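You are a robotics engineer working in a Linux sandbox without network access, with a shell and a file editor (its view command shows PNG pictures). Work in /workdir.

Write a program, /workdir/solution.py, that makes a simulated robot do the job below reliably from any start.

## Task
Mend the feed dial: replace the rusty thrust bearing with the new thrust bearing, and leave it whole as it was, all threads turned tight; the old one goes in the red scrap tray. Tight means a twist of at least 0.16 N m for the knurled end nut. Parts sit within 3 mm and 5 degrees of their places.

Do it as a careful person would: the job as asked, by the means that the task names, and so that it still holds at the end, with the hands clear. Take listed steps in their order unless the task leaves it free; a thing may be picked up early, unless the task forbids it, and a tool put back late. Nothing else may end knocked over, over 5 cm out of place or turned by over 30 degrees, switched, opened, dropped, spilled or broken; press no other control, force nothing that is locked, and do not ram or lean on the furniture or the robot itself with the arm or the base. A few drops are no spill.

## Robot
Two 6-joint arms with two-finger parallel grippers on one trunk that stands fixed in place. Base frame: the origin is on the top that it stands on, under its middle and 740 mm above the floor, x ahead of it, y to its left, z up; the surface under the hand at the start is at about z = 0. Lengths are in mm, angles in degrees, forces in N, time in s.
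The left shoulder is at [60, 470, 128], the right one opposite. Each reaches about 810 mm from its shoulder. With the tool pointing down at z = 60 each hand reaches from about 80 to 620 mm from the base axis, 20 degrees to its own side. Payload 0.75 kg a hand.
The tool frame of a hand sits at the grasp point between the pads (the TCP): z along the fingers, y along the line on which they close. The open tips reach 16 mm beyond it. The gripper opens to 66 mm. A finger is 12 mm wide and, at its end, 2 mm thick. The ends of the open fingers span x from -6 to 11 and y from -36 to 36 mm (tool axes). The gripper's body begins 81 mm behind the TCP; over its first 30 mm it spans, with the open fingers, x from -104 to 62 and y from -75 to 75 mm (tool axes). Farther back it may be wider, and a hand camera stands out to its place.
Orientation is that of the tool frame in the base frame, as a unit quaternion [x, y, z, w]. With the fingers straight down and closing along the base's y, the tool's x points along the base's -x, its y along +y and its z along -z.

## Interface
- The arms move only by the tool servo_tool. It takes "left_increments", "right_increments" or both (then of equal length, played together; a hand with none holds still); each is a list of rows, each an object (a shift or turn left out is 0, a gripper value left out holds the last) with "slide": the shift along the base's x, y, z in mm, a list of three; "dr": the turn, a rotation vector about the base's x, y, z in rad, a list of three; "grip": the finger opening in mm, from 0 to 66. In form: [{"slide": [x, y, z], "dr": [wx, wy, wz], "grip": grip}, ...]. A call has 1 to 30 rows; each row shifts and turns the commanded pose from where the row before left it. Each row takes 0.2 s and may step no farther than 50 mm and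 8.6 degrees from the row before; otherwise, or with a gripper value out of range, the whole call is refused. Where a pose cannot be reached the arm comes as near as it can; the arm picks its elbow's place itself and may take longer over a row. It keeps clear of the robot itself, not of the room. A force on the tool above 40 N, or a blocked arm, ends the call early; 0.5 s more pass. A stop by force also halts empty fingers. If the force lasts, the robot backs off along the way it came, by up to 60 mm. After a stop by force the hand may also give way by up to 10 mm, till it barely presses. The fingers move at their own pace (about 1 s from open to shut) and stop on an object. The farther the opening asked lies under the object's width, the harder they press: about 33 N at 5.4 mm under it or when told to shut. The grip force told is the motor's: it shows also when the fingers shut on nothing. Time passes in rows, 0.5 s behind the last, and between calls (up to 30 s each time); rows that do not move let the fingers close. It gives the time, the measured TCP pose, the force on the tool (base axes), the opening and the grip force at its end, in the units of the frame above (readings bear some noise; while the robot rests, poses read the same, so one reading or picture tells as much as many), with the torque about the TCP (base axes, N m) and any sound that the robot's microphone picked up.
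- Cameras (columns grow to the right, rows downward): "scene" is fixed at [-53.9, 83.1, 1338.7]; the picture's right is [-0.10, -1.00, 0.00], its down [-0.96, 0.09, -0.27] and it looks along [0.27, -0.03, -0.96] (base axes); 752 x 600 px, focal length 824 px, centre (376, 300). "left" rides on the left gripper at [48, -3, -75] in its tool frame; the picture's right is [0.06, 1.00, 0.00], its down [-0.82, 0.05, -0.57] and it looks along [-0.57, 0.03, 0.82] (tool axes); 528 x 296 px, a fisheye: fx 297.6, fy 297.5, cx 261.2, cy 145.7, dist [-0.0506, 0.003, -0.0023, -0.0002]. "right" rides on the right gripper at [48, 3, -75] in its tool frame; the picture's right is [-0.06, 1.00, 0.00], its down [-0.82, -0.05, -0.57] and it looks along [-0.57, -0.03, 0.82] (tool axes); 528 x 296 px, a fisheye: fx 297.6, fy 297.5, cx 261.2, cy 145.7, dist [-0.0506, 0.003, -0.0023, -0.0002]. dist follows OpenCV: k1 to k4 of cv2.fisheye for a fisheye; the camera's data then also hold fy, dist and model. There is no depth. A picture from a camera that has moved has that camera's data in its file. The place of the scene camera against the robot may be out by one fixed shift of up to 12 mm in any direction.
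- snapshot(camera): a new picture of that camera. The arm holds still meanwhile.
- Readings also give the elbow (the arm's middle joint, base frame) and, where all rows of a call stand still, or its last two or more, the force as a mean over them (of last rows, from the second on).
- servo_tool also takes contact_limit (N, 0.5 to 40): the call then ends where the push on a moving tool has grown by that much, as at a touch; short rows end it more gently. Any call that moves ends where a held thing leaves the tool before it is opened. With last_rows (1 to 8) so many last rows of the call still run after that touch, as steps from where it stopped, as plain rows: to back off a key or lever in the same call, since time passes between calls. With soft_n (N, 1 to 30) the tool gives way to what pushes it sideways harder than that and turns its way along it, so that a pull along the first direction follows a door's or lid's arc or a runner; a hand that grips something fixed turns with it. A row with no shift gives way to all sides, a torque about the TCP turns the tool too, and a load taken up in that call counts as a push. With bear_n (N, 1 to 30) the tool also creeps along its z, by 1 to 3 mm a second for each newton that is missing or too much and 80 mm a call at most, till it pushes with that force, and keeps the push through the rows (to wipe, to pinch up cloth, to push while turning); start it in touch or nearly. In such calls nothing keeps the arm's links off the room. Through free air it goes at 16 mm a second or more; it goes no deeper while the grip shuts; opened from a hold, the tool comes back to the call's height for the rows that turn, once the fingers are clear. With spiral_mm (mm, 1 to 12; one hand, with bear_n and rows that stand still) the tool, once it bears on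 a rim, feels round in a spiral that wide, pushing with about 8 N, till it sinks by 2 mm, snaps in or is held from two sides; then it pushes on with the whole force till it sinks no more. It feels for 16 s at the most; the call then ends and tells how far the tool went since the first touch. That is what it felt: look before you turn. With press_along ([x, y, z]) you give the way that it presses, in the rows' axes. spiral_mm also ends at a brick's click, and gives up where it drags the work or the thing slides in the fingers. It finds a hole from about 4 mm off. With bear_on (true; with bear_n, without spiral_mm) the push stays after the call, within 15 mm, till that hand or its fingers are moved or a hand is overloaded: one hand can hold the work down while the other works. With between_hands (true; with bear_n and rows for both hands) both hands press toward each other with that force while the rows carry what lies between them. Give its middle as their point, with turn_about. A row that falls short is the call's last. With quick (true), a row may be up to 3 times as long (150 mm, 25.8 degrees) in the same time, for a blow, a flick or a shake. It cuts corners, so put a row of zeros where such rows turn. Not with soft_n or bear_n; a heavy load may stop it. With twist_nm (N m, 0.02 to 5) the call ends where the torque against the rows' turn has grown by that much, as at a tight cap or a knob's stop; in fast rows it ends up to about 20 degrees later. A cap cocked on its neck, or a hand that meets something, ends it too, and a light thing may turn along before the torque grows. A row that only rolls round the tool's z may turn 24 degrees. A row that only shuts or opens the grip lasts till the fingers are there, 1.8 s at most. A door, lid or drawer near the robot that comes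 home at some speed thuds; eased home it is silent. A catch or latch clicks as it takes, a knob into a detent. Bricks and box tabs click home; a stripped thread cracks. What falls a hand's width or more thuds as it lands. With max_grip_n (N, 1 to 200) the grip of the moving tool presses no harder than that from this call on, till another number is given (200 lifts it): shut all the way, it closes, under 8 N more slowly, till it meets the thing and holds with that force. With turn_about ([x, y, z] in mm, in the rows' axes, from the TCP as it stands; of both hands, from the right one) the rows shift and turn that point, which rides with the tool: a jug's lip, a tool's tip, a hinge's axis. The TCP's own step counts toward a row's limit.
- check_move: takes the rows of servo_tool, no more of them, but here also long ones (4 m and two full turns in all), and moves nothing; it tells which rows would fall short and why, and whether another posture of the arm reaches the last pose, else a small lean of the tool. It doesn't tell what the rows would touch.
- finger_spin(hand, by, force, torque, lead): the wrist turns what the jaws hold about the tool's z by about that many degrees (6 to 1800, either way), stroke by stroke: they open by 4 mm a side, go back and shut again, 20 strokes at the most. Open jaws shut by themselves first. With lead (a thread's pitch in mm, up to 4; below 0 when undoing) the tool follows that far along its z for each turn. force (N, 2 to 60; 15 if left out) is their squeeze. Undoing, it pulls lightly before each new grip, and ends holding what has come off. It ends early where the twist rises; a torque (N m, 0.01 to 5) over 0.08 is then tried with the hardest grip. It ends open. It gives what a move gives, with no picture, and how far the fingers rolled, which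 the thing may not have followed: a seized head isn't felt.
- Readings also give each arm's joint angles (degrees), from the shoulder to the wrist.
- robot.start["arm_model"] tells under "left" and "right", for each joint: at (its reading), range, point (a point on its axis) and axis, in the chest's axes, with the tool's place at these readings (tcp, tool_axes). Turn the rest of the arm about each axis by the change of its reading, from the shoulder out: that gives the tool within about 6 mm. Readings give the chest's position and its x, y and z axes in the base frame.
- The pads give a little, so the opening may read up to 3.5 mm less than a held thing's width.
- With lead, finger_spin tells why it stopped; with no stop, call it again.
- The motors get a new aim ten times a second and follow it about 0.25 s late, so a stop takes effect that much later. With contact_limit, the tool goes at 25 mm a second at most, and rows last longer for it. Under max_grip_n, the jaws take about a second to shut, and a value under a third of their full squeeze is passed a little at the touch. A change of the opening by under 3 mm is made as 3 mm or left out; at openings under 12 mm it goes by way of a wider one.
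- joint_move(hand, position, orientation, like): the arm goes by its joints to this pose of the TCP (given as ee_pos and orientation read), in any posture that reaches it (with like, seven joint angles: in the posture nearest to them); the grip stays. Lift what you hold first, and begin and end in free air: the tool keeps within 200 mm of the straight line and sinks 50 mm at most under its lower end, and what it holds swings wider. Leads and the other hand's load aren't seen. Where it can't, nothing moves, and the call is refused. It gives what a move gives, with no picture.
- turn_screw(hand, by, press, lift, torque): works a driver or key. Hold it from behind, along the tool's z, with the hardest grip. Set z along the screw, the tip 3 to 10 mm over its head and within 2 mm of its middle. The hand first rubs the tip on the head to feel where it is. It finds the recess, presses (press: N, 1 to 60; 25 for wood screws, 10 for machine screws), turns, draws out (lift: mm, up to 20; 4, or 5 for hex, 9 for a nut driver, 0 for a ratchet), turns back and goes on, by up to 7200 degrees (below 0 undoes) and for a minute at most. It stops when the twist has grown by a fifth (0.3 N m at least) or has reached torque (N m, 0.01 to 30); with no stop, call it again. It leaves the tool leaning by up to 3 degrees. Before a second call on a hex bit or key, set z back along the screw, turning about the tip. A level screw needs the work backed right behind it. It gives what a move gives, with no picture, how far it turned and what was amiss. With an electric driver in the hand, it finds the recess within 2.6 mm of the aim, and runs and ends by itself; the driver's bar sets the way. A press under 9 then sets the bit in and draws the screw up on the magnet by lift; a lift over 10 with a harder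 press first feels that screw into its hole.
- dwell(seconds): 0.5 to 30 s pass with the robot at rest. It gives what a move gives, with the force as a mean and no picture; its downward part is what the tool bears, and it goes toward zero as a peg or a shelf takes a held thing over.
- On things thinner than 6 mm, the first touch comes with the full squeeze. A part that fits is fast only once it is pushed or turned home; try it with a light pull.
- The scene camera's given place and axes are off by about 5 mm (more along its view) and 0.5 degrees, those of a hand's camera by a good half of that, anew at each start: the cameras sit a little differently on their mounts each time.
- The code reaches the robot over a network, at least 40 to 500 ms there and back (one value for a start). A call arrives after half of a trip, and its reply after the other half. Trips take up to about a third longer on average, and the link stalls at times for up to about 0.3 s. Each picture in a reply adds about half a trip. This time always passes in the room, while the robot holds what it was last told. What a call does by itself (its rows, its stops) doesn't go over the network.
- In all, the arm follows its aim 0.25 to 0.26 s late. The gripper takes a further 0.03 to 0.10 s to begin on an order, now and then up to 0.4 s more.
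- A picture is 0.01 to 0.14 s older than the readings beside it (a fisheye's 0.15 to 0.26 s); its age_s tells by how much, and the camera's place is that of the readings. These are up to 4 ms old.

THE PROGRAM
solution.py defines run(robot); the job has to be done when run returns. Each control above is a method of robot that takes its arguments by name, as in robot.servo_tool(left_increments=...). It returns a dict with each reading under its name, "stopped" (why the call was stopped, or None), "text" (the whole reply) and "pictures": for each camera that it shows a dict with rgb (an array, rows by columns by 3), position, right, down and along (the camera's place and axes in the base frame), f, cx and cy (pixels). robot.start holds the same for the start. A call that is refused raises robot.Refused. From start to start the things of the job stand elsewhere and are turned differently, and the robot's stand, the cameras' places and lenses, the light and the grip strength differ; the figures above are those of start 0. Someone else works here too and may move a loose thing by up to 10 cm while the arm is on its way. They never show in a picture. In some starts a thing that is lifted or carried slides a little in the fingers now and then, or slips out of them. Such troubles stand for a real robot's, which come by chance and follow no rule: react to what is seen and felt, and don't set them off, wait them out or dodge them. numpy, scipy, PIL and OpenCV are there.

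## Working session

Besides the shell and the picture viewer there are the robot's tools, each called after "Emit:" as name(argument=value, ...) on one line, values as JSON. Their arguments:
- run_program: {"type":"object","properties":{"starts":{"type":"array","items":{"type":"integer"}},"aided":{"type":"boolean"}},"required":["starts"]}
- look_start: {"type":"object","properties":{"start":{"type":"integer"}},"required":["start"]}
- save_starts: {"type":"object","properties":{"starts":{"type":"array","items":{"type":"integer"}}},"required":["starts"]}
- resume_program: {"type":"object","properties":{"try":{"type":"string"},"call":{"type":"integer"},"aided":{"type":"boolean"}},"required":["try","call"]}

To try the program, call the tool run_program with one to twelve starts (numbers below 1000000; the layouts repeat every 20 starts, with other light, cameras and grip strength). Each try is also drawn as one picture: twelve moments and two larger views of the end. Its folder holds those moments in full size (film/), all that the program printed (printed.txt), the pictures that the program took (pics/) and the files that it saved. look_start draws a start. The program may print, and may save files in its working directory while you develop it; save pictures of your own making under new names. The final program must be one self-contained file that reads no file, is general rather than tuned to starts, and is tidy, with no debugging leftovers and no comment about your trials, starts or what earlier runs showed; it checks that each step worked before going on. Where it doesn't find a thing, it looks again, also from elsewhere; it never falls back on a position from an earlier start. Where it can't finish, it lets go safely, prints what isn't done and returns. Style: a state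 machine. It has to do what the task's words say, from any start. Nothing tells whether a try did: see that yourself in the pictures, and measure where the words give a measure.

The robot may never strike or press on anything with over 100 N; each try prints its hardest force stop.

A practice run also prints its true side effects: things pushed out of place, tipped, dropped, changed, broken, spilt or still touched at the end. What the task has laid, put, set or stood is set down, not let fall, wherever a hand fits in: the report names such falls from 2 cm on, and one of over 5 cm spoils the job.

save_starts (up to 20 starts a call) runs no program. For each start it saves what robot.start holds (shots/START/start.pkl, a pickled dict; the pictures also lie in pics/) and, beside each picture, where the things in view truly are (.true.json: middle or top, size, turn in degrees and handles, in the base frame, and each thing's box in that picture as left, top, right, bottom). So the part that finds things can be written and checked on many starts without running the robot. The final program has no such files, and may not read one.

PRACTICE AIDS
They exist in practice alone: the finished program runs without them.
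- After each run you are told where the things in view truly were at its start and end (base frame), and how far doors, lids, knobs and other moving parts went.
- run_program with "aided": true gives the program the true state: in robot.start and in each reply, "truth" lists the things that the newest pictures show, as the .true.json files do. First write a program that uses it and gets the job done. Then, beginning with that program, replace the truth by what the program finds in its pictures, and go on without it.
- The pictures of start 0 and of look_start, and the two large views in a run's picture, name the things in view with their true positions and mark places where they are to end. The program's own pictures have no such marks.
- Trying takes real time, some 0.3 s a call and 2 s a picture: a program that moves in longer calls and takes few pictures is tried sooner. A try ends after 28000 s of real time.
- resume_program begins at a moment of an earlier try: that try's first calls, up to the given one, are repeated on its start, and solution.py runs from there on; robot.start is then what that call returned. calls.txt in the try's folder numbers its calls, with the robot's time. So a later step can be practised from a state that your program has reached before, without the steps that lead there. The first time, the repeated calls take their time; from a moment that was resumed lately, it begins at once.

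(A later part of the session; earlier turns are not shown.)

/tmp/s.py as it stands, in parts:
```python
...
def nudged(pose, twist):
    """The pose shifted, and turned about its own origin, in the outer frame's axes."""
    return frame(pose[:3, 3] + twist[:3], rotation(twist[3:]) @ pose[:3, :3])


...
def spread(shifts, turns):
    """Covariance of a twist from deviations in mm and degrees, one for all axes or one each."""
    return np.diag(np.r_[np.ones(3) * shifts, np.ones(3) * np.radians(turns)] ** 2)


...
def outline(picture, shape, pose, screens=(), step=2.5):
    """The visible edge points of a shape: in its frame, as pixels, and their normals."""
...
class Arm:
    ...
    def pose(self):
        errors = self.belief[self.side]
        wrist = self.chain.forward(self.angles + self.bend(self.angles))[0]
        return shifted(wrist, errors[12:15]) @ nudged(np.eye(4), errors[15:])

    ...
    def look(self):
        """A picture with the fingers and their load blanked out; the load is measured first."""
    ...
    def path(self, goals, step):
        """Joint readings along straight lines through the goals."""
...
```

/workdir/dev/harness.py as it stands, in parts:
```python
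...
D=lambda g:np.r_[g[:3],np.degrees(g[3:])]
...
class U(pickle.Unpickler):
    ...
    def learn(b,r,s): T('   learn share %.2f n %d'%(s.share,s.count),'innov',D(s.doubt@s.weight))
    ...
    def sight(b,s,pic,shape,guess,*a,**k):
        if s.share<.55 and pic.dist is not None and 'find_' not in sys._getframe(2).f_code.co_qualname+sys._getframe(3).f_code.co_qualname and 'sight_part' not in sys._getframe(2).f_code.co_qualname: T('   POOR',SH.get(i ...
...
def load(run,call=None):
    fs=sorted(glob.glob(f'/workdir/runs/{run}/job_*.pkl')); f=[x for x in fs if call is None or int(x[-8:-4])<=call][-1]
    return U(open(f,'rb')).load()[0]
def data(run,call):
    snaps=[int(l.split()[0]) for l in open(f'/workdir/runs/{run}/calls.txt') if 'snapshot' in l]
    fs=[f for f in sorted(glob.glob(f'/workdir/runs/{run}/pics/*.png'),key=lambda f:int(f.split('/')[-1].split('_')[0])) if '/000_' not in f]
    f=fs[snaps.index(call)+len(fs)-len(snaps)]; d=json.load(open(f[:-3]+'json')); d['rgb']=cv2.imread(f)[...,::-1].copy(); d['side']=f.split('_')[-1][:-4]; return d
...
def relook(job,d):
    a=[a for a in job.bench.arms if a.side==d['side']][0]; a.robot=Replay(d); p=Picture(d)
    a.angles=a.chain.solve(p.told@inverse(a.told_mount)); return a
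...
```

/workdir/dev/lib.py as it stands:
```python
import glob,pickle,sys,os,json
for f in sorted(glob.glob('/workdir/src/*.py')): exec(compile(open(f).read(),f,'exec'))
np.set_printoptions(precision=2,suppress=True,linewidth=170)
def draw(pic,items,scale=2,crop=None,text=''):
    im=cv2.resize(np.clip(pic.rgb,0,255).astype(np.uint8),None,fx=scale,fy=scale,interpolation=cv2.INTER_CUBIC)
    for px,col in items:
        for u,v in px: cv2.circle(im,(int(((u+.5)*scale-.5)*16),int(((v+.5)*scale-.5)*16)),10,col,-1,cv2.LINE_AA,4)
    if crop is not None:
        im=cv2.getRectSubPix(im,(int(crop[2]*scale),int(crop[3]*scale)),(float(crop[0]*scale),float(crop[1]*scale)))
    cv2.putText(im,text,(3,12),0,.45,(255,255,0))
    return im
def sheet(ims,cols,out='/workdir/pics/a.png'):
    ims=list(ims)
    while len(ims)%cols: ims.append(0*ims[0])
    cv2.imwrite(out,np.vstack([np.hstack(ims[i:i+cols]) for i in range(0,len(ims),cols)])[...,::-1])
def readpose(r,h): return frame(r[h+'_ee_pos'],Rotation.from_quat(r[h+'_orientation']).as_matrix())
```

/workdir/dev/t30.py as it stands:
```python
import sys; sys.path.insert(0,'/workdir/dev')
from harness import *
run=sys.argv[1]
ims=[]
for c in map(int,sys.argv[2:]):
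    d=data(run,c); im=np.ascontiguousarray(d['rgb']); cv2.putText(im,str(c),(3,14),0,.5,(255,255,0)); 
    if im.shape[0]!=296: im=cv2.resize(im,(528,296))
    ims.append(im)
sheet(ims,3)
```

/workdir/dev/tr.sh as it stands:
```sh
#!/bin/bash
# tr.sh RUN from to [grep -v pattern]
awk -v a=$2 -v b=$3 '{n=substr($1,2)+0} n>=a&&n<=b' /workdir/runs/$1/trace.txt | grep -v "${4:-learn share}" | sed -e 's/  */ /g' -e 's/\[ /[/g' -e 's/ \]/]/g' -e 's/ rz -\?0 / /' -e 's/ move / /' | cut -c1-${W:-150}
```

View /workdir/pics/a.png

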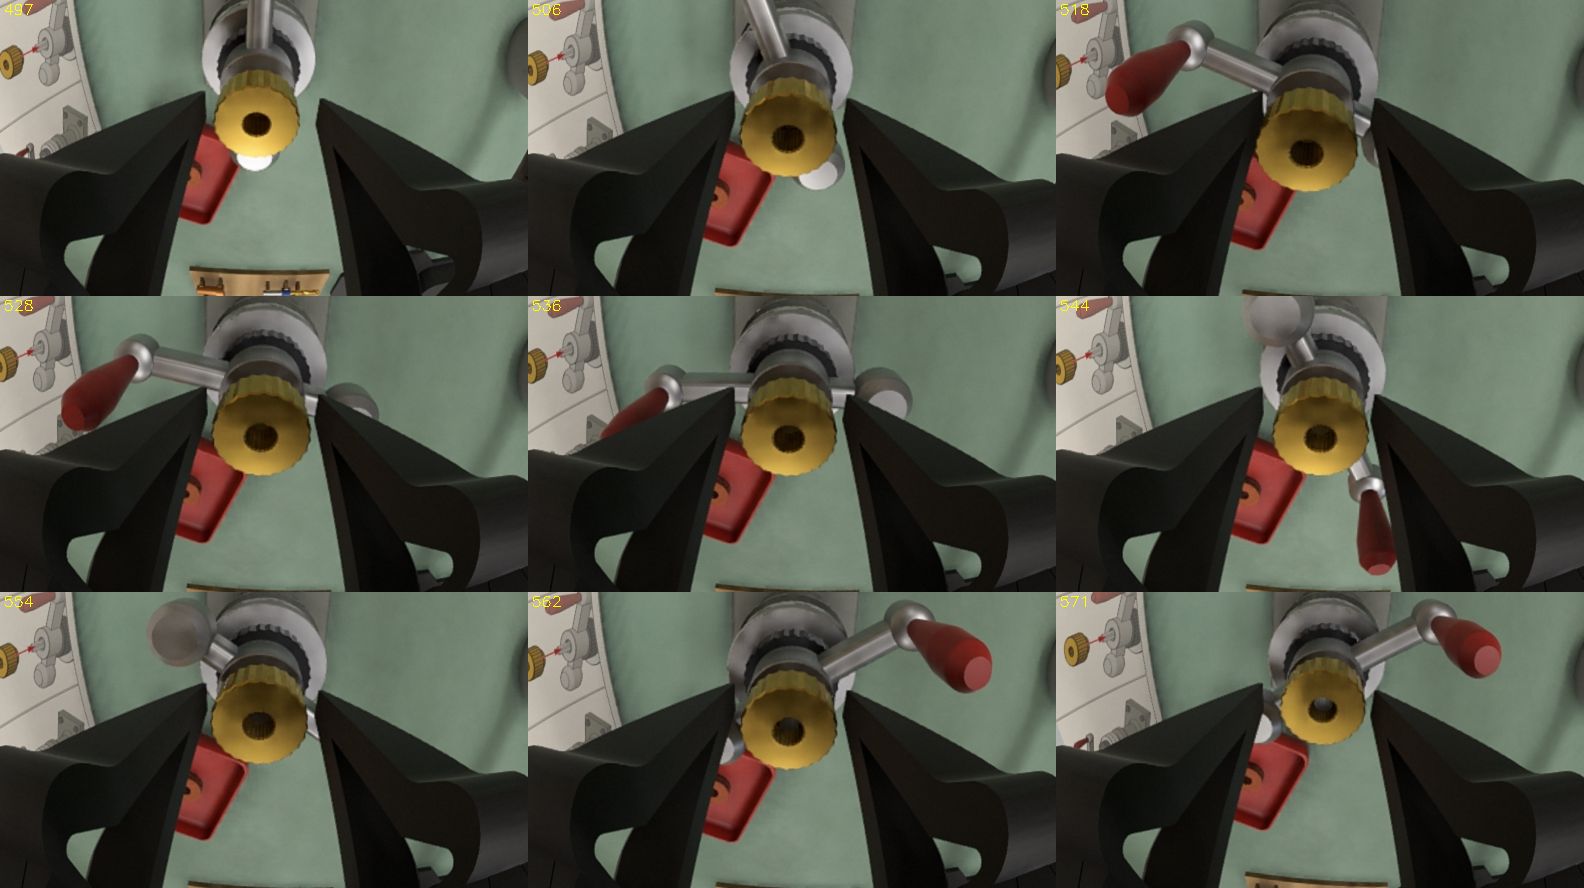

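```bash
cd /workdir && W=170 dev/tr.sh 018_start29 264 300; echo ...; W=170 dev/tr.sh 018_start29 380 391; echo ...;  W=170 dev/tr.sh 018_start29 448 520
```

```text
#264 on table rusty bearing True [139.18 41.76 4.] 75.3 ([146.0, 44.0, 10.0], -14.0, 0)
#264 ==== PICK_UP new bearing t 346.1
#265 r grip pick_up 1 [0 0 0] -> [136.8 44.8 69.3] yaw 135 lean 4.3 F [0.5, 10.9, -2.4] tw 0.05 w 50.0 
#266 r travel 15 [155.4 -132.1 136.7] rz 59 -> [291.1 -79.1 211.7] yaw -165 lean 7.1 F [7.6, 14.2, 3.6] tw 0.04 w 50.0 
#267 r travel 8 [-3.3 -2.1 -154.] rz 1 -> [288.3 -88. 70.7] yaw -165 lean 9.9 F [1.0, 1.3, 5.4] tw 0.10 w 50.0 
#268 POOR new bearing
#268 on table new bearing False [292.99 -82.59 0.] 0.0 ([299.0, -82.0, 6.0], 66.0, 0)
#268 !!!! Setback('the new bearing is not seen where it was')
#268 ==== RECOVER new bearing t 353.6
#269 r grip recover 1 [0 0 0] -> [288.6 -87.7 69.7] yaw -165 lean 9.9 F [-1.1, -3.3, 1.9] tw -0.04 w 60.0 
#270 r creep 5 [0.6 1.9 33.2] -> [287.3 -88.6 87.1] yaw -165 lean 9.7 F [1.1, 2.3, -7.6] tw -0.09 w 60.0 
#271 r creep 6 [0.9 0.3 20.3] -> [288.3 -86.9 108.] yaw -165 lean 9.7 F [1.2, 0.8, -7.7] tw -0.03 w 60.0 
#272 r creep 6 [0.1 -0.7 20.3] -> [288.6 -86.6 128.3] yaw -165 lean 9.9 F [2.1, 2.1, -7.3] tw -0.08 w 60.0 
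#273 r creep 6 [-0.1 -1. 20.2] -> [288.7 -86.5 148.5] yaw -165 lean 9.9 F [1.2, 2.3, -6.9] tw -0.04 w 60.0 
#274 r creep 6 [-0.1 -1.1 20.2] -> [289. -85.6 168.5] yaw -165 lean 9.8 F [1.9, 3.2, -6.4] tw -0.05 w 60.0 
#275 r creep 5 [-0.4 -2. 19.6] -> [288.5 -87. 187.] yaw -165 lean 10.3 F [1.3, 3.2, -6.0] tw -0.03 w 60.0 
#276 r creep 1 [0.6 1. -9.3] -> [288.1 -86.5 189.4] yaw -164 lean 10.1 F [-4.2, -7.2, -4.3] tw -0.01 w 60.0 
#276 ==== SEARCH new bearing t 365.8
#277 r travel 20 [42.2 -24. 18.6] rz -130 -> [329.3 -108.2 210.3] yaw 65 lean 1.2 F [-8.4, -11.2, -5.8] tw -0.01 w 60.0 
#278 r travel 1 [-1.9 -1.9 7.5] -> [329.1 -107.3 210.1] yaw 65 lean 0.8 F [9.1, 14.4, 4.9] tw -0.01 w 60.0 
#279 POOR new bearing
#279 on dial new bearing False z 70.0 yaw 0.0 ([299.0, -82.0, 6.0], 66.0, 0)
#279 POOR new bearing
#279 on dial new bearing False z 133.0 yaw 0.0 ([299.0, -82.0, 6.0], 66.0, 0)
#280 r travel 10 [-41. 78.7 -10.] rz -65 -> [289.7 -32.3 207.5] yaw 1 lean 2.5 F [-2.2, -5.1, -0.9] tw -0.00 w 60.0 
#281 r travel 1 [-0.4 -1.5 11.3] -> [290. -30.4 208.8] yaw 0 lean 0.5 F [9.6, 20.0, 5.8] tw -0.00 w 60.0 
#282 POOR new bearing
#282 on dial new bearing False z 70.0 yaw 0.0 ([299.0, -82.0, 6.0], 66.0, 0)
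#282 POOR new bearing
#282 on dial new bearing False z 133.0 yaw 0.0 ([299.0, -82.0, 6.0], 66.0, 0)
#283 r travel 20 [116.3 -53.5 -8.7] rz 135 -> [403.6 -83.3 211.2] yaw 135 lean 4.3 F [-11.9, -13.8, -7.4] tw -0.05 w 60.0 
#284 r travel 1 [-0.8 -2.1 9.4] -> [405.1 -84.3 209.9] yaw 135 lean 0.2 F [14.8, 16.4, 7.2] tw 0.01 w 60.0 
#285 POOR new bearing
#285 on dial new bearing False z 70.0 yaw 0.0 ([299.0, -82.0, 6.0], 66.0, 0)
#285 POOR new bearing
#285 on dial new bearing False z 133.0 yaw 0.0 ([299.0, -82.0, 6.0], 66.0, 0)
#286 r travel 15 [-177.5 -353.8 111.9] rz -96 -> [229.9 -430.9 337.6] yaw 40 lean 2.2 F [3.6, 1.3, 3.9] tw -0.06 w 60.0 
#287 r travel 1 [1.4 1.8 -17.6] -> [228.9 -431.2 320.7] yaw 40 lean 0.3 F [5.1, 2.0, 6.7] tw 0.10 w 60.0 
#288 find new bearing TABLE [292.9 -82.75 0.] ([299.0, -82.0, 6.0], 66.0, 0)
#288 ==== PICK_UP new bearing t 385.4
#289 r grip pick_up 1 [0 0 0] -> [228.6 -430.6 320.1] yaw 39 lean 0.1 F [4.3, 2.0, 7.2] tw 0.07 w 50.0 
#290 r travel 24 [63.1 359.4 -120.] rz 155 -> [288.3 -83.2 191.6] yaw -165 lean 7.9 F [-4.9, -9.5, -2.8] tw 0.04 w 50.0 
#291 r travel 7 [-0.7 -0.3 -126.1] -> [289.3 -87. 72.] yaw -165 lean 10.1 F [0.7, 0.8, 5.0] tw 0.08 w 50.0 
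#292 POOR new bearing
#292 on table new bearing False [292.9 -82.75 0.] 0.0 ([299.0, -82.0, 6.0], 66.0, 0)
#292 !!!! Setback('the new bearing is not seen where it was')
#292 ==== RECOVER new bearing t 395.0
#293 r grip recover 1 [0 0 0] -> [289.1 -87.1 70.3] yaw -165 lean 10.1 F [0.9, 2.6, 3.9] tw 0.02 w 60.0 
#294 r creep 5 [0.6 1.8 33.2] -> [289.3 -86.7 88.2] yaw -165 lean 10.1 F [0.8, 2.0, -6.7] tw -0.08 w 60.0 
#295 r creep 5 [0. -0.4 20.3] -> [288.7 -85.9 108.7] yaw -165 lean 10.1 F [1.0, 1.7, -6.7] tw -0.07 w 60.0 
#296 r creep 6 [0.3 -1.1 20.2] -> [288.5 -85.7 129.1] yaw -165 lean 10.0 F [0.7, 3.1, -5.8] tw -0.08 w 60.0 
#297 r creep 6 [0.4 -1.4 20.2] -> [288.9 -86.3 149.] yaw -165 lean 9.9 F [1.0, 2.3, -6.9] tw -0.09 w 60.0 
#298 r creep 6 [-0. -0.8 20.2] -> [289.8 -85.5 168.9] yaw -165 lean 10.2 F [1.1, 2.2, -6.4] tw -0.05 w 60.0 
#299 r creep 5 [-0.6 -1.6 19.2] -> [289.7 -85.7 187.6] yaw -165 lean 10.2 F [1.1, 2.2, -6.1] tw -0.07 w 60.0 
#299 ==== SEARCH new bearing t 406.3
#300 r travel 20 [41.8 -23.7 9.8] rz -130 -> [329.2 -107.7 211.6] yaw 65 lean 4.1 F [-7.8, -10.3, -6.9] tw -0.03 w 60.0 
...
#380 find new bearing TABLE [293.28 -81.15 0.] ([299.0, -82.0, 6.0], 66.0, 0)
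#380 ==== PICK_UP new bearing t 546.8
#381 r grip pick_up 1 [0 0 0] -> [229.8 -431.6 320.9] yaw 40 lean 0.1 F [3.7, 1.1, 5.6] tw 0.05 w 50.0 
#382 r travel 24 [64.9 362.1 -120.8] rz 154 -> [288.9 -81.7 192.2] yaw -165 lean 8.0 F [-5.1, -10.0, -3.9] tw 0.04 w 50.0 
#383 r travel 7 [0.1 0.9 -127.3] rz 1 -> [288.9 -82.5 69.4] yaw -165 lean 10.2 F [0.7, 2.5, 2.9] tw -0.00 w 50.0 
#384 on table new bearing True [290.95 -85.48 0.] 0.0 ([299.0, -82.0, 6.0], 66.0, 0)
#385 r creep 4 [-2.2 -3.9 -15.4] -> [286.2 -87.2 56.5] yaw -165 lean 10.2 F [0.9, 0.6, 4.6] tw 0.05 w 50.0 
#386 r creep 4 [0.7 0.8 -15.4] -> [286.6 -86.6 41.3] yaw -165 lean 10.3 F [1.6, 0.9, 5.4] tw 0.10 w 50.0 
#387 on table new bearing True [290.86 -85.48 0.] -0.0 ([299.0, -82.0, 6.0], 66.0, 0)
#388 r creep 4 [0.2 0.2 -15.5] -> [286.8 -86.5 28.5] yaw -165 lean 10.1 F [0.3, -0.4, 4.1] tw 0.07 w 50.0 
#389 r creep 3 [-0. -0. -9.9] -> [287.9 -86.8 20.2] yaw -165 lean 10.2 F [-0.4, -1.3, 7.0] tw 0.07 w 50.0 
#390 r creep 1 [-1.6 0.4 -1.4] -> [287.7 -86.5 20.1] yaw -165 lean 10.1 F [-0.9, 0.4, 12.6] tw 0.10 w 50.4 
#391 r creep 1 [-0.9 -0. -1.3] -> [287.5 -86.6 20.4] yaw -165 lean 10.4 F [0.9, 1.9, 13.3] tw 0.11 w 50.4 
#391 !!!! Setback('the fingers do not get round the new bearing')
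#391 ==== RECOVER new bearing t 563.9
...
#448 find new bearing TABLE [293.16 -82.28 0.] ([299.0, -82.0, 6.0], 66.0, 0)
#448 ==== PICK_UP new bearing t 657.0
#449 r grip pick_up 1 [0 0 0] -> [229.3 -431. 318.6] yaw 40 lean 0.1 F [3.6, 0.5, 5.6] tw 0.02 w 50.4 
#450 r travel 24 [64. 361.2 -118.3] rz 154 -> [288.6 -82.3 193.6] yaw -165 lean 8.1 F [-5.1, -10.1, -3.6] tw 0.03 w 50.4 
#451 r travel 7 [0.2 -0.1 -129.6] -> [288.1 -85.4 70.1] yaw -165 lean 10.2 F [0.4, 1.9, 4.0] tw 0.08 w 50.4 
#452 on table new bearing True [290.87 -86.26 0.] 0.0 ([299.0, -82.0, 6.0], 66.0, 0)
#453 r creep 4 [-1. -1.7 -15.6] -> [286.5 -86.5 55.2] yaw -165 lean 10.1 F [0.6, 1.4, 4.3] tw 0.05 w 50.4 
#454 r creep 4 [0.2 -0.7 -14.8] -> [286.4 -86.8 42.1] yaw -165 lean 10.2 F [0.7, 1.8, 5.0] tw 0.10 w 50.4 
#455 r creep 1 [1.3 -1. -1.3] -> [287.1 -87.4 40.7] yaw -165 lean 10.2 F [0.4, 1.1, 4.9] tw 0.02 w 50.4 
#456 on table new bearing True [290.86 -86.32 0.] 0.0 ([299.0, -82.0, 6.0], 66.0, 0)
#457 r creep 4 [-0.3 0.1 -15.6] -> [286.4 -87.5 27.1] yaw -165 lean 10.1 F [1.4, 0.7, 4.3] tw 0.10 w 50.4 
#458 r creep 3 [0.3 0. -8.6] -> [287. -87. 19.7] yaw -165 lean 10.0 F [-1.5, -1.1, 10.1] tw 0.17 w 50.8 
#459 on table new bearing True [290.8 -86.13 0.] -0.0 ([299.0, -82.0, 6.0], 66.0, 0)
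#460 r grip seize 1 [0 0 0] -> [289.2 -91.6 19.2] yaw -166 lean 9.9 F [-4.5, -8.9, 10.1] tw 0.13 w 32.8 
#461 r pick_up 4 [1.5 3.3 43.9] -> [288.1 -89.7 44.2] yaw -165 lean 9.5 F [0.2, 1.3, -7.9] tw -0.07 w 32.8 
#461 ==== PUT_ON new bearing t 676.1
#463 note None ['right hand out of reach, approached as far as the arm can: row 1 (row 1: joint 5 at its end (1 is at the shoulder); short by 4.0 mm and 7.0 degrees)']
#463 r travel 31 [24.7 41.3 148.2] rz -166 -> [315.6 -34.4 207.3] yaw 36 lean 12.2 F [-4.5, -6.4, -2.8] tw 0.07 w 32.8 
#464 r travel 2 [-1.3 -8.4 8.7] rz -7 -> [313.1 -44.1 202.3] yaw 29 lean 10.8 F [14.2, 23.4, 6.4] tw -0.00 w 32.8 
#465 load new bearing in hand [-0.47 -0.17 19.36] tilt [9.78 0.3] at [310.42 -45.34 183.12] yaw -165.4 true ([313.0, -48.0, 191.0], -102.0, 0)
#465 POOR BASE 0.52 n 143 [-3.76 -1.19 -0.76 -0.14 0.46 0.02]
#466 r travel 4 [61.7 -42.9 -6.1] rz 1 -> [374.5 -89.5 206.] yaw 29 lean 10.0 F [-9.9, -11.8, -6.6] tw 0.01 w 32.8 
#467 r travel 1 [-1.5 4. -1.1] -> [373.1 -85.1 207.1] yaw 30 lean 9.4 F [-13.6, -16.4, -8.7] tw -0.00 w 32.8 
#468 load new bearing in hand [0.32 0.05 19.08] tilt [9.84 0.49] at [369.83 -86.37 188.42] yaw -165.5 true ([372.0, -90.0, 196.0], -101.0, 2)
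#469 r travel 3 [-28.5 24.4 -2.3] -> [344.3 -61.2 205.] yaw 30 lean 9.6 F [-12.2, -17.7, -8.0] tw 0.01 w 32.8 
#470 r travel 2 [11.9 14.5 -24.6] -> [355.5 -48.1 180.4] yaw 30 lean 10.1 F [-12.2, -16.9, -7.4] tw 0.01 w 32.8 
#471 r settle 2 [4.9 11.4 -6.6] -> [363.8 -36.8 173.] yaw 30 lean 10.2 F [-2.9, -5.0, -1.1] tw 0.05 w 32.8 
#472 r settle 2 [-0.3 0.3 10.4] -> [363.7 -35.8 172.1] yaw 30 lean 9.9 F [6.3, 9.3, -1.3] tw -0.01 w 32.8 
#473 r settle 2 [-0.3 0.4 1.3] -> [364.1 -35. 178.8] yaw 30 lean 9.1 F [2.3, 1.9, -1.8] tw 0.03 w 32.8 
#474 r settle 2 [-0.5 -0.1 -4.] -> [362.4 -35.7 176.8] yaw 31 lean 9.5 F [-1.7, -3.2, -1.3] tw 0.02 w 32.8 
#475 r settle 2 [0.8 0.4 -2.5] -> [363.1 -34.5 173.] yaw 31 lean 9.9 F [0.7, 1.9, -1.9] tw -0.05 w 32.8 
#476 r settle 2 [0.3 -0.6 0.7] -> [362.5 -34.5 172.7] yaw 30 lean 10.0 F [-2.2, -2.9, -2.7] tw -0.01 w 32.8 
#477 load new bearing in hand [-0.26 -0.08 19.46] tilt [9.74 0.38] at [359.9 -35.87 153.69] yaw -164.6 true ([361.0, -41.0, 159.0], -101.0, 1)
#478 r settle 2 [1.5 1.3 -2.9] -> [364.3 -33.8 173.4] yaw 30 lean 9.3 F [-1.1, -2.7, -0.6] tw -0.00 w 32.8 
#479 r settle 2 [0.1 0.8 -3.4] -> [363.6 -32.8 171.5] yaw 30 lean 9.5 F [-1.1, -1.1, -0.5] tw 0.08 w 32.8 
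#480 note None ['right hand out of reach, approached as far as the arm can: row 2 (row 2: the arm is stretched; short by 11.0 mm and 1.0 degrees)']
#480 r settle 2 [0.6 0. -1.9] -> [363.7 -32.6 167.2] yaw 30 lean 10.0 F [-5.4, -7.2, 2.3] tw 0.03 w 32.8 
#481 r settle 2 [0.6 -0.2 1.6] -> [362.5 -32.8 165.7] yaw 30 lean 10.4 F [3.7, 5.0, 7.8] tw -0.02 w 32.4 
#482 r settle 2 [1.5 -0.1 2.9] -> [363.5 -32.8 162.8] yaw 30 lean 10.6 F [-1.7, -0.9, 0.1] tw -0.09 w 32.4 
#483 r settle 2 [0.8 -0.1 5.3] -> [364.4 -32.2 168.2] yaw 30 lean 9.4 F [4.4, 7.1, 3.8] tw -0.03 w 32.4 
#484 r creep 2 [1.6 1.8 -5.] -> [366.3 -30.8 166.6] yaw 30 lean 9.1 F [0.0, 1.8, 5.2] tw 0.03 w 32.4 
#485 note None ['right hand out of reach, approached as far as the arm can: row 1 (row 1: the arm is stretched; short by 12.0 mm and 1.0 degrees)']
#485 r creep 2 [-0.1 1.8 -14.6] -> [366.2 -30.9 166.2] yaw 30 lean 9.3 F [0.2, 0.1, 3.8] tw 0.04 w 32.4 
#486 r creep 2 [0.2 1.4 -4.7] -> [366.3 -31.2 166.2] yaw 30 lean 9.4 F [-3.6, -4.3, 3.4] tw -0.01 w 32.4 
#487 r creep 2 [0.2 1.6 -4.7] -> [365.5 -32.3 165.4] yaw 30 lean 9.5 F [3.7, 4.8, 14.6] tw -0.01 w 32.4 
#488 note None ['right hand out of reach, approached as far as the arm can: row 3 (row 3: the arm is stretched; short by 0.0 mm and 0.0 degrees)', 'the right tool went si
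#488 r feel_for_hole put_on 3 [0 0 0] -> [366.4 -31.1 165.8] yaw 29 lean 9.2 F [-6.5, -9.2, 2.8] tw 0.03 w 32.4 {'bear_n': 5, 'spiral_mm': 3}
#489 r creep 2 [0.4 1.7 -9.4] -> [366.5 -30.8 165.9] yaw 30 lean 9.2 F [-6.0, -8.9, 12.1] tw -0.02 w 32.4 
#490 note None ['right hand out of reach, approached as far as the arm can: row 1 (row 1: the arm is stretched; short by 3.0 mm and 0.0 degrees)']
#490 r creep 2 [0.2 1.3 -4.5] -> [366.6 -30.8 165.9] yaw 30 lean 9.2 F [-4.7, -5.9, 12.3] tw -0.00 w 32.4 
#491 r creep 2 [0.1 1.3 -4.5] -> [366.2 -30.6 164.8] yaw 30 lean 9.5 F [-2.7, -3.0, 17.0] tw -0.11 w 32.4 
#492 note None ['right hand out of reach, approached as far as the arm can: row 2, 3 (row 2: the arm is stretched; short by 0.0 mm and 0.0 degrees)', 'the right tool went
#492 r feel_for_hole put_on 3 [0 0 0] -> [366.5 -29.8 166.6] yaw 30 lean 9.3 F [-2.7, -3.6, 11.7] tw -0.10 w 32.4 {'bear_n': 5, 'spiral_mm': 3}
#493 r creep 3 [-0.6 -0. -16.4] -> [355.9 -28.5 138.7] yaw 30 lean 12.6 F [-3.5, -0.2, 3.7] tw 0.03 w 32.4 
#494 r creep 4 [12. -0.9 0.3] -> [358.9 -22.9 133.6] yaw 31 lean 11.0 F [1.4, 7.5, 6.0] tw 0.04 w 32.4 
#495 r creep 4 [8.5 -5. -9.5] -> [361.6 -27. 116.4] yaw 31 lean 11.3 F [7.9, 20.1, 7.6] tw 0.05 w 32.4 
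#496 r creep 3 [5.4 -1.3 -9.7] rz -1 -> [362. -28. 110.3] yaw 31 lean 11.1 F [0.3, 11.2, 9.7] tw 0.04 w 32.4 
#497 r creep 3 [4.9 -0.5 -9.8] rz -1 -> [363. -27.2 99.1] yaw 31 lean 10.8 F [1.6, 14.0, 9.7] tw 0.03 w 32.0 
#498 r creep 3 [4. -1.2 -9.8] -> [364.2 -27.2 93.] yaw 30 lean 9.7 F [-0.6, 11.1, 11.3] tw -0.02 w 32.0 
#499 r creep 2 [1.9 -2.2 -16.6] -> [366.3 -26. 91.] yaw 30 lean 9.3 F [-10.9, -1.0, 16.6] tw -0.00 w 32.0 
#500 r relax release 1 [0. 0. 3.] -> [366.3 -26. 91.] yaw 30 lean 9.3 F [-10.3, -0.5, 13.6] tw 0.03 w 32.0 
#501 r grip release 1 [0 0 0] -> [380. -32.8 86.8] yaw 29 lean 8.6 F [-17.3, -12.5, 2.4] tw -0.10 w 43.6 
#502 note stopped in row 7 (right hand): the force on the tool passed its limit at 40 N (the readings are from after the stop); the commanded pose is now the measured one
#502 r creep 7 [-8.2 -11.3 25.1] -> [389.3 -42. 86.8] yaw 25 lean 7.8 F [3.9, 5.3, 2.1] tw 0.06 w 43.2 
#502 !!!! Setback('the hand is caught on the dial')
#502 ==== RECOVER new bearing t 754.4
#503 r grip recover 1 [0 0 0] -> [389.5 -42.4 89.] yaw 25 lean 7.9 F [-11.3, -15.4, -3.3] tw 0.02 w 53.2 
#504 note stopped in row 5 (right hand): the force on the tool passed its limit at 40 N (the readings are from after the stop); the commanded pose is now the measured one
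#504 r creep 7 [-10.5 -13.8 25.] -> [386.7 -45.8 86.7] yaw 22 lean 7.3 F [-7.3, -8.0, -5.8] tw 0.12 w 53.6 
#504 ==== PICK_UP drum t 756.9
#505 r grip pick_up 1 [0 0 0] -> [387.4 -45.9 89.8] yaw 23 lean 7.2 F [-11.9, -15.1, -3.4] tw 0.04 w 65.6 
#506 r travel 11 [-177.5 -161. 121.7] rz 37 -> [211.9 -204.4 210.1] yaw 60 lean 0.5 F [4.1, 7.3, 3.5] tw 0.08 w 65.6 
#507 r travel 7 [-1.3 -0.9 -147.2] -> [208.7 -210.4 74.1] yaw 60 lean 0.3 F [0.2, 0.8, 4.2] tw 0.05 w 65.6 
#508 on table drum True [210.43 -209.03 0.] 0.1 None
#509 r creep 4 [2.9 2.9 -15.6] -> [211.8 -207.8 61.3] yaw 60 lean 0.3 F [1.1, 0.0, 5.2] tw 0.06 w 65.6 
#510 r creep 4 [-0.3 0.9 -15.7] -> [210.8 -207.1 45.4] yaw 60 lean 0.1 F [-0.4, 0.8, 3.8] tw -0.01 w 65.6 
#511 on table drum True [210.56 -208.42 0.] 0.1 None
#512 r creep 4 [0.9 0.9 -15.7] -> [211.6 -205.8 27.8] yaw 60 lean 0.2 F [0.5, 0.9, 5.1] tw 0.01 w 65.6 
#513 r creep 1 [0.2 -0.6 -4.] -> [211.3 -206.8 23.9] yaw 60 lean 0.4 F [-1.4, -1.0, 3.6] tw -0.08 w 65.6 
#514 on table drum True [210.61 -208.41 0.] 0.1 None
#515 r creep 1 [4.1 5.3 10.6] -> [212.3 -206.4 25.2] yaw 60 lean 0.2 F [0.9, 2.8, -5.9] tw 0.01 w 65.6 
#516 r grip seize 1 [0 0 0] -> [212.6 -206.3 25.6] yaw 60 lean 0.2 F [1.9, 3.8, 0.8] tw 0.07 w 55.2 
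#517 r pick_up 3 [-0.1 -0.6 31.2] -> [212.7 -206.7 55.] yaw 60 lean 0.0 F [-0.1, 2.5, -10.1] tw 0.05 w 55.2 
#517 ==== PUT_ON drum t 772.6
#518 r travel 14 [105.7 187.1 140.6] rz -1 -> [327.8 -12.3 192.4] yaw 59 lean 0.5 F [-9.8, -17.0, -9.3] tw 0.03 w 55.2 
#519 r travel 1 [-9.6 -5.2 22.2] -> [318.3 -13.3 202.2] yaw 60 lean 0.3 F [14.5, 23.4, 5.6] tw -0.01 w 55.2 
#520 load drum in hand [2.93 -0.1 23.05] tilt [0.24 0.01] at [316.77 -15.82 179.28] yaw -0.1 true None
#520 POOR BASE 0.42 n 135 [1.19 0.62 0.43 0.07 -0.14 0.04]
```

```bash
cd /workdir && grep -n "on table new\|POOR new" runs/018_start29/trace.txt | cut -c1-130 | head -40
```

```text
316:#268    POOR new bearing
317:#268    on table new bearing False [292.99 -82.59   0.  ] 0.0 ([299.0, -82.0, 6.0], 66.0, 0)
332:#279    POOR new bearing
334:#279    POOR new bearing
339:#282    POOR new bearing
341:#282    POOR new bearing
346:#285    POOR new bearing
348:#285    POOR new bearing
357:#292    POOR new bearing
358:#292    on table new bearing False [292.9  -82.75   0.  ] 0.0 ([299.0, -82.0, 6.0], 66.0, 0)
372:#302    POOR new bearing
374:#302    POOR new bearing
379:#305    POOR new bearing
381:#305    POOR new bearing
386:#308    POOR new bearing
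388:#308    POOR new bearing
397:#315    POOR new bearing
398:#315    on table new bearing False [293.07 -82.4    0.  ] 0.0 ([299.0, -82.0, 6.0], 66.0, 0)
412:#325    POOR new bearing
414:#325    POOR new bearing
419:#328    POOR new bearing
421:#328    POOR new bearing
426:#331    POOR new bearing
428:#331    POOR new bearing
437:#338    POOR new bearing
438:#338    on table new bearing False [293.16 -82.33   0.  ] 0.0 ([299.0, -82.0, 6.0], 66.0, 0)
452:#348    POOR new bearing
454:#348    POOR new bearing
459:#351    POOR new bearing
461:#351    POOR new bearing
466:#354    POOR new bearing
468:#354    POOR new bearing
477:#361    POOR new bearing
478:#361    on table new bearing False [293.17 -82.29   0.  ] 0.0 ([299.0, -82.0, 6.0], 66.0, 0)
492:#371    POOR new bearing
494:#371    POOR new bearing
499:#374    POOR new bearing
501:#374    POOR new bearing
506:#377    POOR new bearing
508:#377    POOR new bearing
```

```bash
cd /workdir && python dev/t30.py 018_start29 268 384 459 465 468 477 520 1013 1056; W=170 dev/tr.sh 018_start29 984 1060 "learn share\|creep\|settle\|POOR end"
```

```text
#984 r pick_up 4 [2. 2.4 32.8] -> [287.9 -164.2 52.1] yaw 130 lean 0.2 F [1.3, 0.4, -7.7] tw -0.01 w 26.4 
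#984 ==== PUT_ON end nut t 1255.9
#985 r travel 16 [27.8 143.1 141.2] rz -71 -> [322.6 -14.6 199.2] yaw 60 lean 3.1 F [-9.3, -19.0, -8.3] tw -0.01 w 26.4 
#986 r travel 1 [-5.6 -8.9 15.7] -> [318.2 -20.8 204.7] yaw 60 lean 0.5 F [11.7, 21.7, 5.9] tw 0.02 w 26.4 
#987 load end nut in hand [1.8 -0.05 21.11] tilt [-0.47 -0.27] at [317.01 -22.29 183.27] yaw 149.8 true None
#987 on dial crank True z 111.2 yaw 1.1 None
#988 r travel 4 [75.8 -46.6 -8.] -> [391.9 -71.5 206.9] yaw 59 lean 1.0 F [-11.5, -15.2, -7.2] tw 0.03 w 26.4 
#989 r travel 1 [-2.9 3.1 -2.1] -> [388.3 -66.5 205.8] yaw 60 lean 0.6 F [-12.2, -15.2, -8.8] tw -0.04 w 26.4 
#990 load end nut in hand [1.79 0.06 21.01] tilt [-0.49 -0.25] at [387.22 -67.67 184.85] yaw 150.4 true None
#990 on dial crank True z 111.2 yaw -15.2 None
#991 r travel 3 [-31.9 25.6 -0.8] rz -1 -> [355.1 -40.3 203.] yaw 60 lean 0.4 F [-1.2, -1.1, 0.0] tw -0.05 w 26.4 
#992 r travel 2 [9.8 10. -20.] -> [364.4 -33.1 184.3] yaw 60 lean 0.5 F [-11.9, -15.3, -5.6] tw 0.06 w 26.4 
#997 load end nut in hand [1.74 -0.04 21.09] tilt [-0.45 -0.25] at [364.22 -30.76 158.86] yaw 150.0 true None
#1010 r grip release 1 [0 0 0] -> [357.1 -33.2 153.6] yaw 60 lean 1.9 F [3.1, 4.2, 3.6] tw 0.01 w 37.2 
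#1013 on dial end nut False z 142.5 yaw 149.9 None
#1013 !!!! Setback('the end nut is not seen on its seat')
#1013 ==== RECOVER end nut t 1284.3
#1013 ==== SEARCH end nut t 1284.3
#1014 r travel 4 [-26.9 -80.1 34.3] rz 5 -> [329.7 -109.4 212.7] yaw 65 lean 0.2 F [8.4, 13.7, 4.0] tw 0.05 w 37.2 
#1015 r travel 1 [-2.9 1.6 -2.7] rz 1 -> [327.9 -109.5 209.7] yaw 65 lean 0.3 F [10.3, 13.4, 4.4] tw 0.03 w 37.2 
#1016 POOR crank
#1016 on dial crank False z 111.2 yaw -15.2 None
#1016 on dial end nut False z 134.9 yaw 0.0 None
#1016 on dial end nut False z 142.4 yaw 0.0 None
#1017 r travel 10 [-38.5 78.9 -8.9] rz -65 -> [287.1 -31.2 207.3] yaw 1 lean 2.6 F [-7.3, -15.9, -7.4] tw -0.02 w 37.2 
#1018 r travel 1 [1.5 -3.3 11.5] -> [289.8 -32. 207.7] yaw 0 lean 0.4 F [9.9, 18.9, 6.3] tw 0.05 w 37.2 
#1019 on dial crank True z 111.2 yaw 1.8 None
#1019 on dial end nut False z 134.9 yaw 0.0 None
#1019 on dial end nut False z 142.4 yaw 0.0 None
#1020 r travel 20 [116.2 -51.3 -7.5] rz 135 -> [405.8 -83.2 207.7] yaw 135 lean 4.7 F [9.1, 9.0, 4.2] tw -0.06 w 37.2 
#1021 r travel 1 [-2.4 -1.2 12.9] -> [406.2 -85.1 214.1] yaw 135 lean 0.1 F [14.3, 17.2, 6.3] tw -0.03 w 37.2 
#1022 on dial crank True z 111.2 yaw 1.7 None
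#1022 on dial end nut False z 134.9 yaw 0.0 None
#1022 on dial end nut False z 142.4 yaw 0.0 None
#1023 r travel 15 [-177. -350.7 105.] rz -95 -> [228.7 -427.5 336.1] yaw 41 lean 2.6 F [4.6, 2.1, 3.6] tw -0.07 w 37.2 
#1024 r travel 1 [2.4 -1.6 -16.1] -> [229.9 -431.8 321.2] yaw 39 lean 0.1 F [4.4, 1.9, 6.8] tw 0.09 w 37.2 
#1025 find end nut LOST None
#1026 r travel 10 [-78. 252.2 -4.3] rz -4 -> [147.7 -188.5 310.8] yaw 36 lean 1.2 F [-2.6, -7.3, -5.7] tw -0.00 w 37.2 
#1027 r travel 1 [1.2 -7.2 15.9] rz -1 -> [149.9 -191. 321.4] yaw 35 lean 0.5 F [0.0, 0.4, -5.2] tw -0.01 w 37.2 
#1028 find end nut LOST None
#1029 r travel 6 [20.3 -142.5 -5.4] rz -25 -> [173.3 -330.6 326.6] yaw 10 lean 1.1 F [2.4, 3.6, 5.3] tw 0.05 w 37.2 
#1030 r travel 1 [-2.8 1.8 -6.7] -> [169.7 -331.7 320.1] yaw 10 lean 0.2 F [2.4, 2.7, 5.6] tw -0.01 w 37.2 
#1031 find end nut LOST None
#1032 r travel 14 [134.4 34.2 -3.4] rz 90 -> [301. -296.9 311.7] yaw 100 lean 2.2 F [-7.4, -3.1, -4.6] tw 0.04 w 37.2 
#1033 r travel 1 [-4.3 -6.4 15.4] -> [299. -301.5 322.8] yaw 100 lean 0.6 F [0.6, 1.8, -2.3] tw -0.02 w 37.2 
#1034 find end nut TABLE [392.65 176.32 0.] None
#1034 ==== PICK_UP end nut t 1313.2
#1035 r travel 10 [-71.1 -131.3 -7.] rz -61 -> [230.4 -431. 325.1] yaw 40 lean 1.4 F [4.1, 1.9, 2.8] tw -0.05 w 37.2 
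#1036 r travel 1 [0.5 1.9 -5.1] -> [229.8 -430.1 320.2] yaw 40 lean 0.3 F [3.6, 1.8, 5.7] tw 0.07 w 37.2 
#1037 l travel 15 [75.7 -398.7 -104.9] rz -9 -> [307.4 32.7 205.1] yaw -49 lean 0.6 F [-7.9, 14.7, -7.2] tw 0.09 w 66.0 
#1038 l travel 1 [0.2 1.9 16.3] -> [308.1 30.9 209.9] yaw -49 lean 0.1 F [-1.0, 1.5, -6.0] tw -0.01 w 66.0 
#1039 on dial crank True z 111.2 yaw 1.9 None
#1040 l travel 10 [72.7 27.2 -13.7] rz -65 -> [378.5 58.9 210.1] yaw -114 lean 2.7 F [-12.9, 16.4, -8.4] tw -0.06 w 66.0 
#1041 l travel 1 [-2. 0.1 9.2] -> [379.2 57.6 207.9] yaw -114 lean 0.6 F [15.8, -21.0, 7.9] tw 0.05 w 66.0 
#1042 on dial crank True z 111.2 yaw 0.4 None
#1043 l travel 17 [-101. -61.7 -8.5] rz 114 -> [278.3 -0.5 211.6] yaw 0 lean 4.7 F [2.5, -3.9, 3.5] tw -0.05 w 66.0 
#1044 l travel 1 [-0.8 2.3 7.5] -> [276.5 -1.4 209.2] yaw 0 lean 0.1 F [9.4, -21.5, 5.5] tw -0.01 w 66.0 
#1045 on dial crank True z 111.2 yaw 2.0 None
#1045 calibrated left dial [363.76 -31.6 -0.01] None
#1046 l grip pick_up 1 [0 0 0] -> [275.1 -0.8 207.3] yaw 0 lean 1.0 F [6.6, -17.4, 3.0] tw 0.02 w 43.2 
#1047 l travel 26 [115.8 179.9 -5.8] rz -180 -> [392.1 177.2 210.] yaw -180 lean 4.3 F [12.9, -12.0, 4.7] tw -0.04 w 43.2 
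#1048 l travel 7 [-3.5 0.8 -145.7] -> [389.7 178.4 76.6] yaw 180 lean 0.0 F [0.8, -0.7, 3.9] tw 0.02 w 43.2 
#1049 on table end nut False [392.65 176.32 0.] -0.0 None
#1049 !!!! Setback('the end nut is not seen where it was')
#1049 ==== RECOVER end nut t 1347.0
#1050 l grip recover 1 [0 0 0] -> [389.7 178.4 76.4] yaw 180 lean 0.0 F [-0.9, 1.6, -1.6] tw 0.01 w 52.8 
#1056 ==== SEARCH end nut t 1358.4
#1057 l travel 20 [-157.4 252.2 125.8] rz 141 -> [233.5 428.8 332.7] yaw -40 lean 3.0 F [0.5, 0.0, -5.6] tw 0.01 w 52.8 
#1058 l travel 1 [-3.6 1.2 -15.6] -> [230.1 430.8 322.3] yaw -39 lean 0.1 F [4.7, -1.8, 6.3] tw -0.05 w 52.8 
#1059 r travel 13 [101. 330.3 -116.6] rz 26 -> [326.4 -109.2 197.4] yaw 65 lean 1.1 F [-7.5, -10.1, -4.4] tw 0.02 w 37.2 
#1060 r travel 1 [1.9 -2.3 23.1] -> [329.1 -107.6 206.9] yaw 66 lean 0.5 F [1.5, 2.2, -5.6] tw -0.02 w 37.2 Traceback (most recent call last):
  File "/workdir/dev/t30.py", line 6, in <module>
    d=data(run,c); im=np.ascontiguousarray(d['rgb']); cv2.putText(im,str(c),(3,14),0,.5,(255,255,0));
  File "/workdir/dev/harness.py", line 79, in data
    f=fs[snaps.index(call)+len(fs)-len(snaps)]; d=json.load(open(f[:-3]+'json')); d['rgb']=cv2.imread(f)[...,::-1].copy(); d['side']=f.split('_')[-1][:-4]; return d
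         ~~~~~~~~~~~^^^^^^
ValueError: 1056 is not in list
```

```bash
cd /workdir && python dev/t30.py 018_start29 268 384 459 465 468 477 520 1013 1049 && echo ok
```

```text
ok
```

View /workdir/pics/a.png

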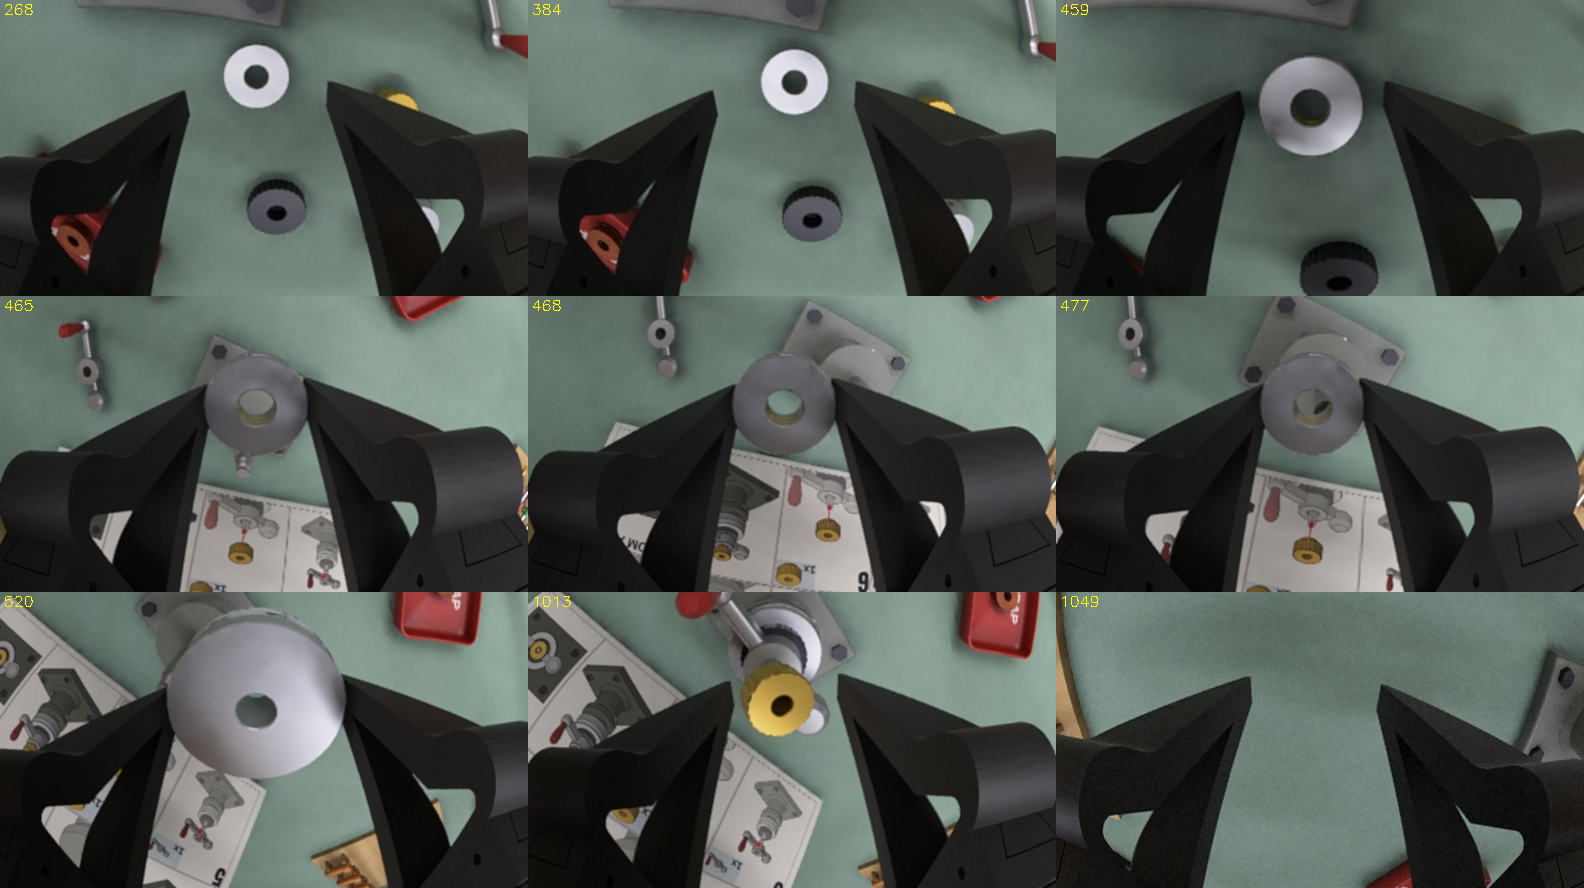

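```bash
cd /workdir && W=170 dev/tr.sh 018_start29 463 477 "settle\|travel" ; cat > dev/t31.py <<'E'
import sys; sys.path.insert(0,'/workdir/dev')
from harness import *
run='018_start29'
job=load(run,264); b=job.bench
d=data(run,268); a=relook(job,d); a.width=50; p=a.look()
part=b.new
s=b.belief.sight(p,part.shape,part.on_table,spread((6,6,.2),(.25,.25,.01)))
print(s.share,s.count,s.pose[:3,3],D(s.doubt@s.weight))
ims=[]
fitp=nudged(part.on_table,s.doubt@s.weight)
ims.append(draw(p,[(outline(p,part.shape,part.on_table)[1],(255,0,0)),(outline(p,part.shape,fitp)[1],(0,255,0))],4,(260,80,130,110)))
job=load(run,461); b=job.bench
for c in (465,468):
    d=data(run,c); a=relook(job,d); a.width=32.8; p=a.look()
    s=b.belief.sight(p,BASE,b.belief.dial,spread(.02,.01),on_dial=True)
    print(s.share,s.count,D(s.doubt@s.weight), np.sqrt(np.diag(s.doubt))[:3])
    fitp=nudged(b.belief.dial,s.doubt@s.weight)
    ims.append(draw(p,[(outline(p,BASE,b.belief.dial)[1],(255,0,0)),(outline(p,BASE,fitp)[1],(0,255,0))],2,(290,110,260,220)))
    b.belief.learn(s)
sheet(ims,3)
E
python dev/t31.py
```

```text
#463 note None ['right hand out of reach, approached as far as the arm can: row 1 (row 1: joint 5 at its end (1 is at the shoulder); short by 4.0 mm and 7.0 degrees)']
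#465 load new bearing in hand [-0.47 -0.17 19.36] tilt [9.78 0.3] at [310.42 -45.34 183.12] yaw -165.4 true ([313.0, -48.0, 191.0], -102.0, 0)
#465 POOR BASE 0.52 n 143 [-3.76 -1.19 -0.76 -0.14 0.46 0.02]
#465 learn share 0.52 n 143 innov [-3.76 -1.19 -0.76 -0.14 0.46 0.02]
#468 load new bearing in hand [0.32 0.05 19.08] tilt [9.84 0.49] at [369.83 -86.37 188.42] yaw -165.5 true ([372.0, -90.0, 196.0], -101.0, 2)
#468 learn share 0.75 n 192 innov [3.53 1. 0.16 0.09 -0.45 -0.15]
#477 load new bearing in hand [-0.26 -0.08 19.46] tilt [9.74 0.38] at [359.9 -35.87 153.69] yaw -164.6 true ([361.0, -41.0, 159.0], -101.0, 1)
0.41848334670066833 213 [290.07 -85.45   0.01] [-3.14 -3.08  0.06 -0.02  0.05  0.  ]
0.5111494660377502 143 [-3.74 -1.21 -0.77 -0.14  0.45  0.01] [1.19 1.21 0.66]
0.7516913414001465 192 [ 3.52  1.03  0.16  0.09 -0.45 -0.15] [1.07 1.02 0.69]
```

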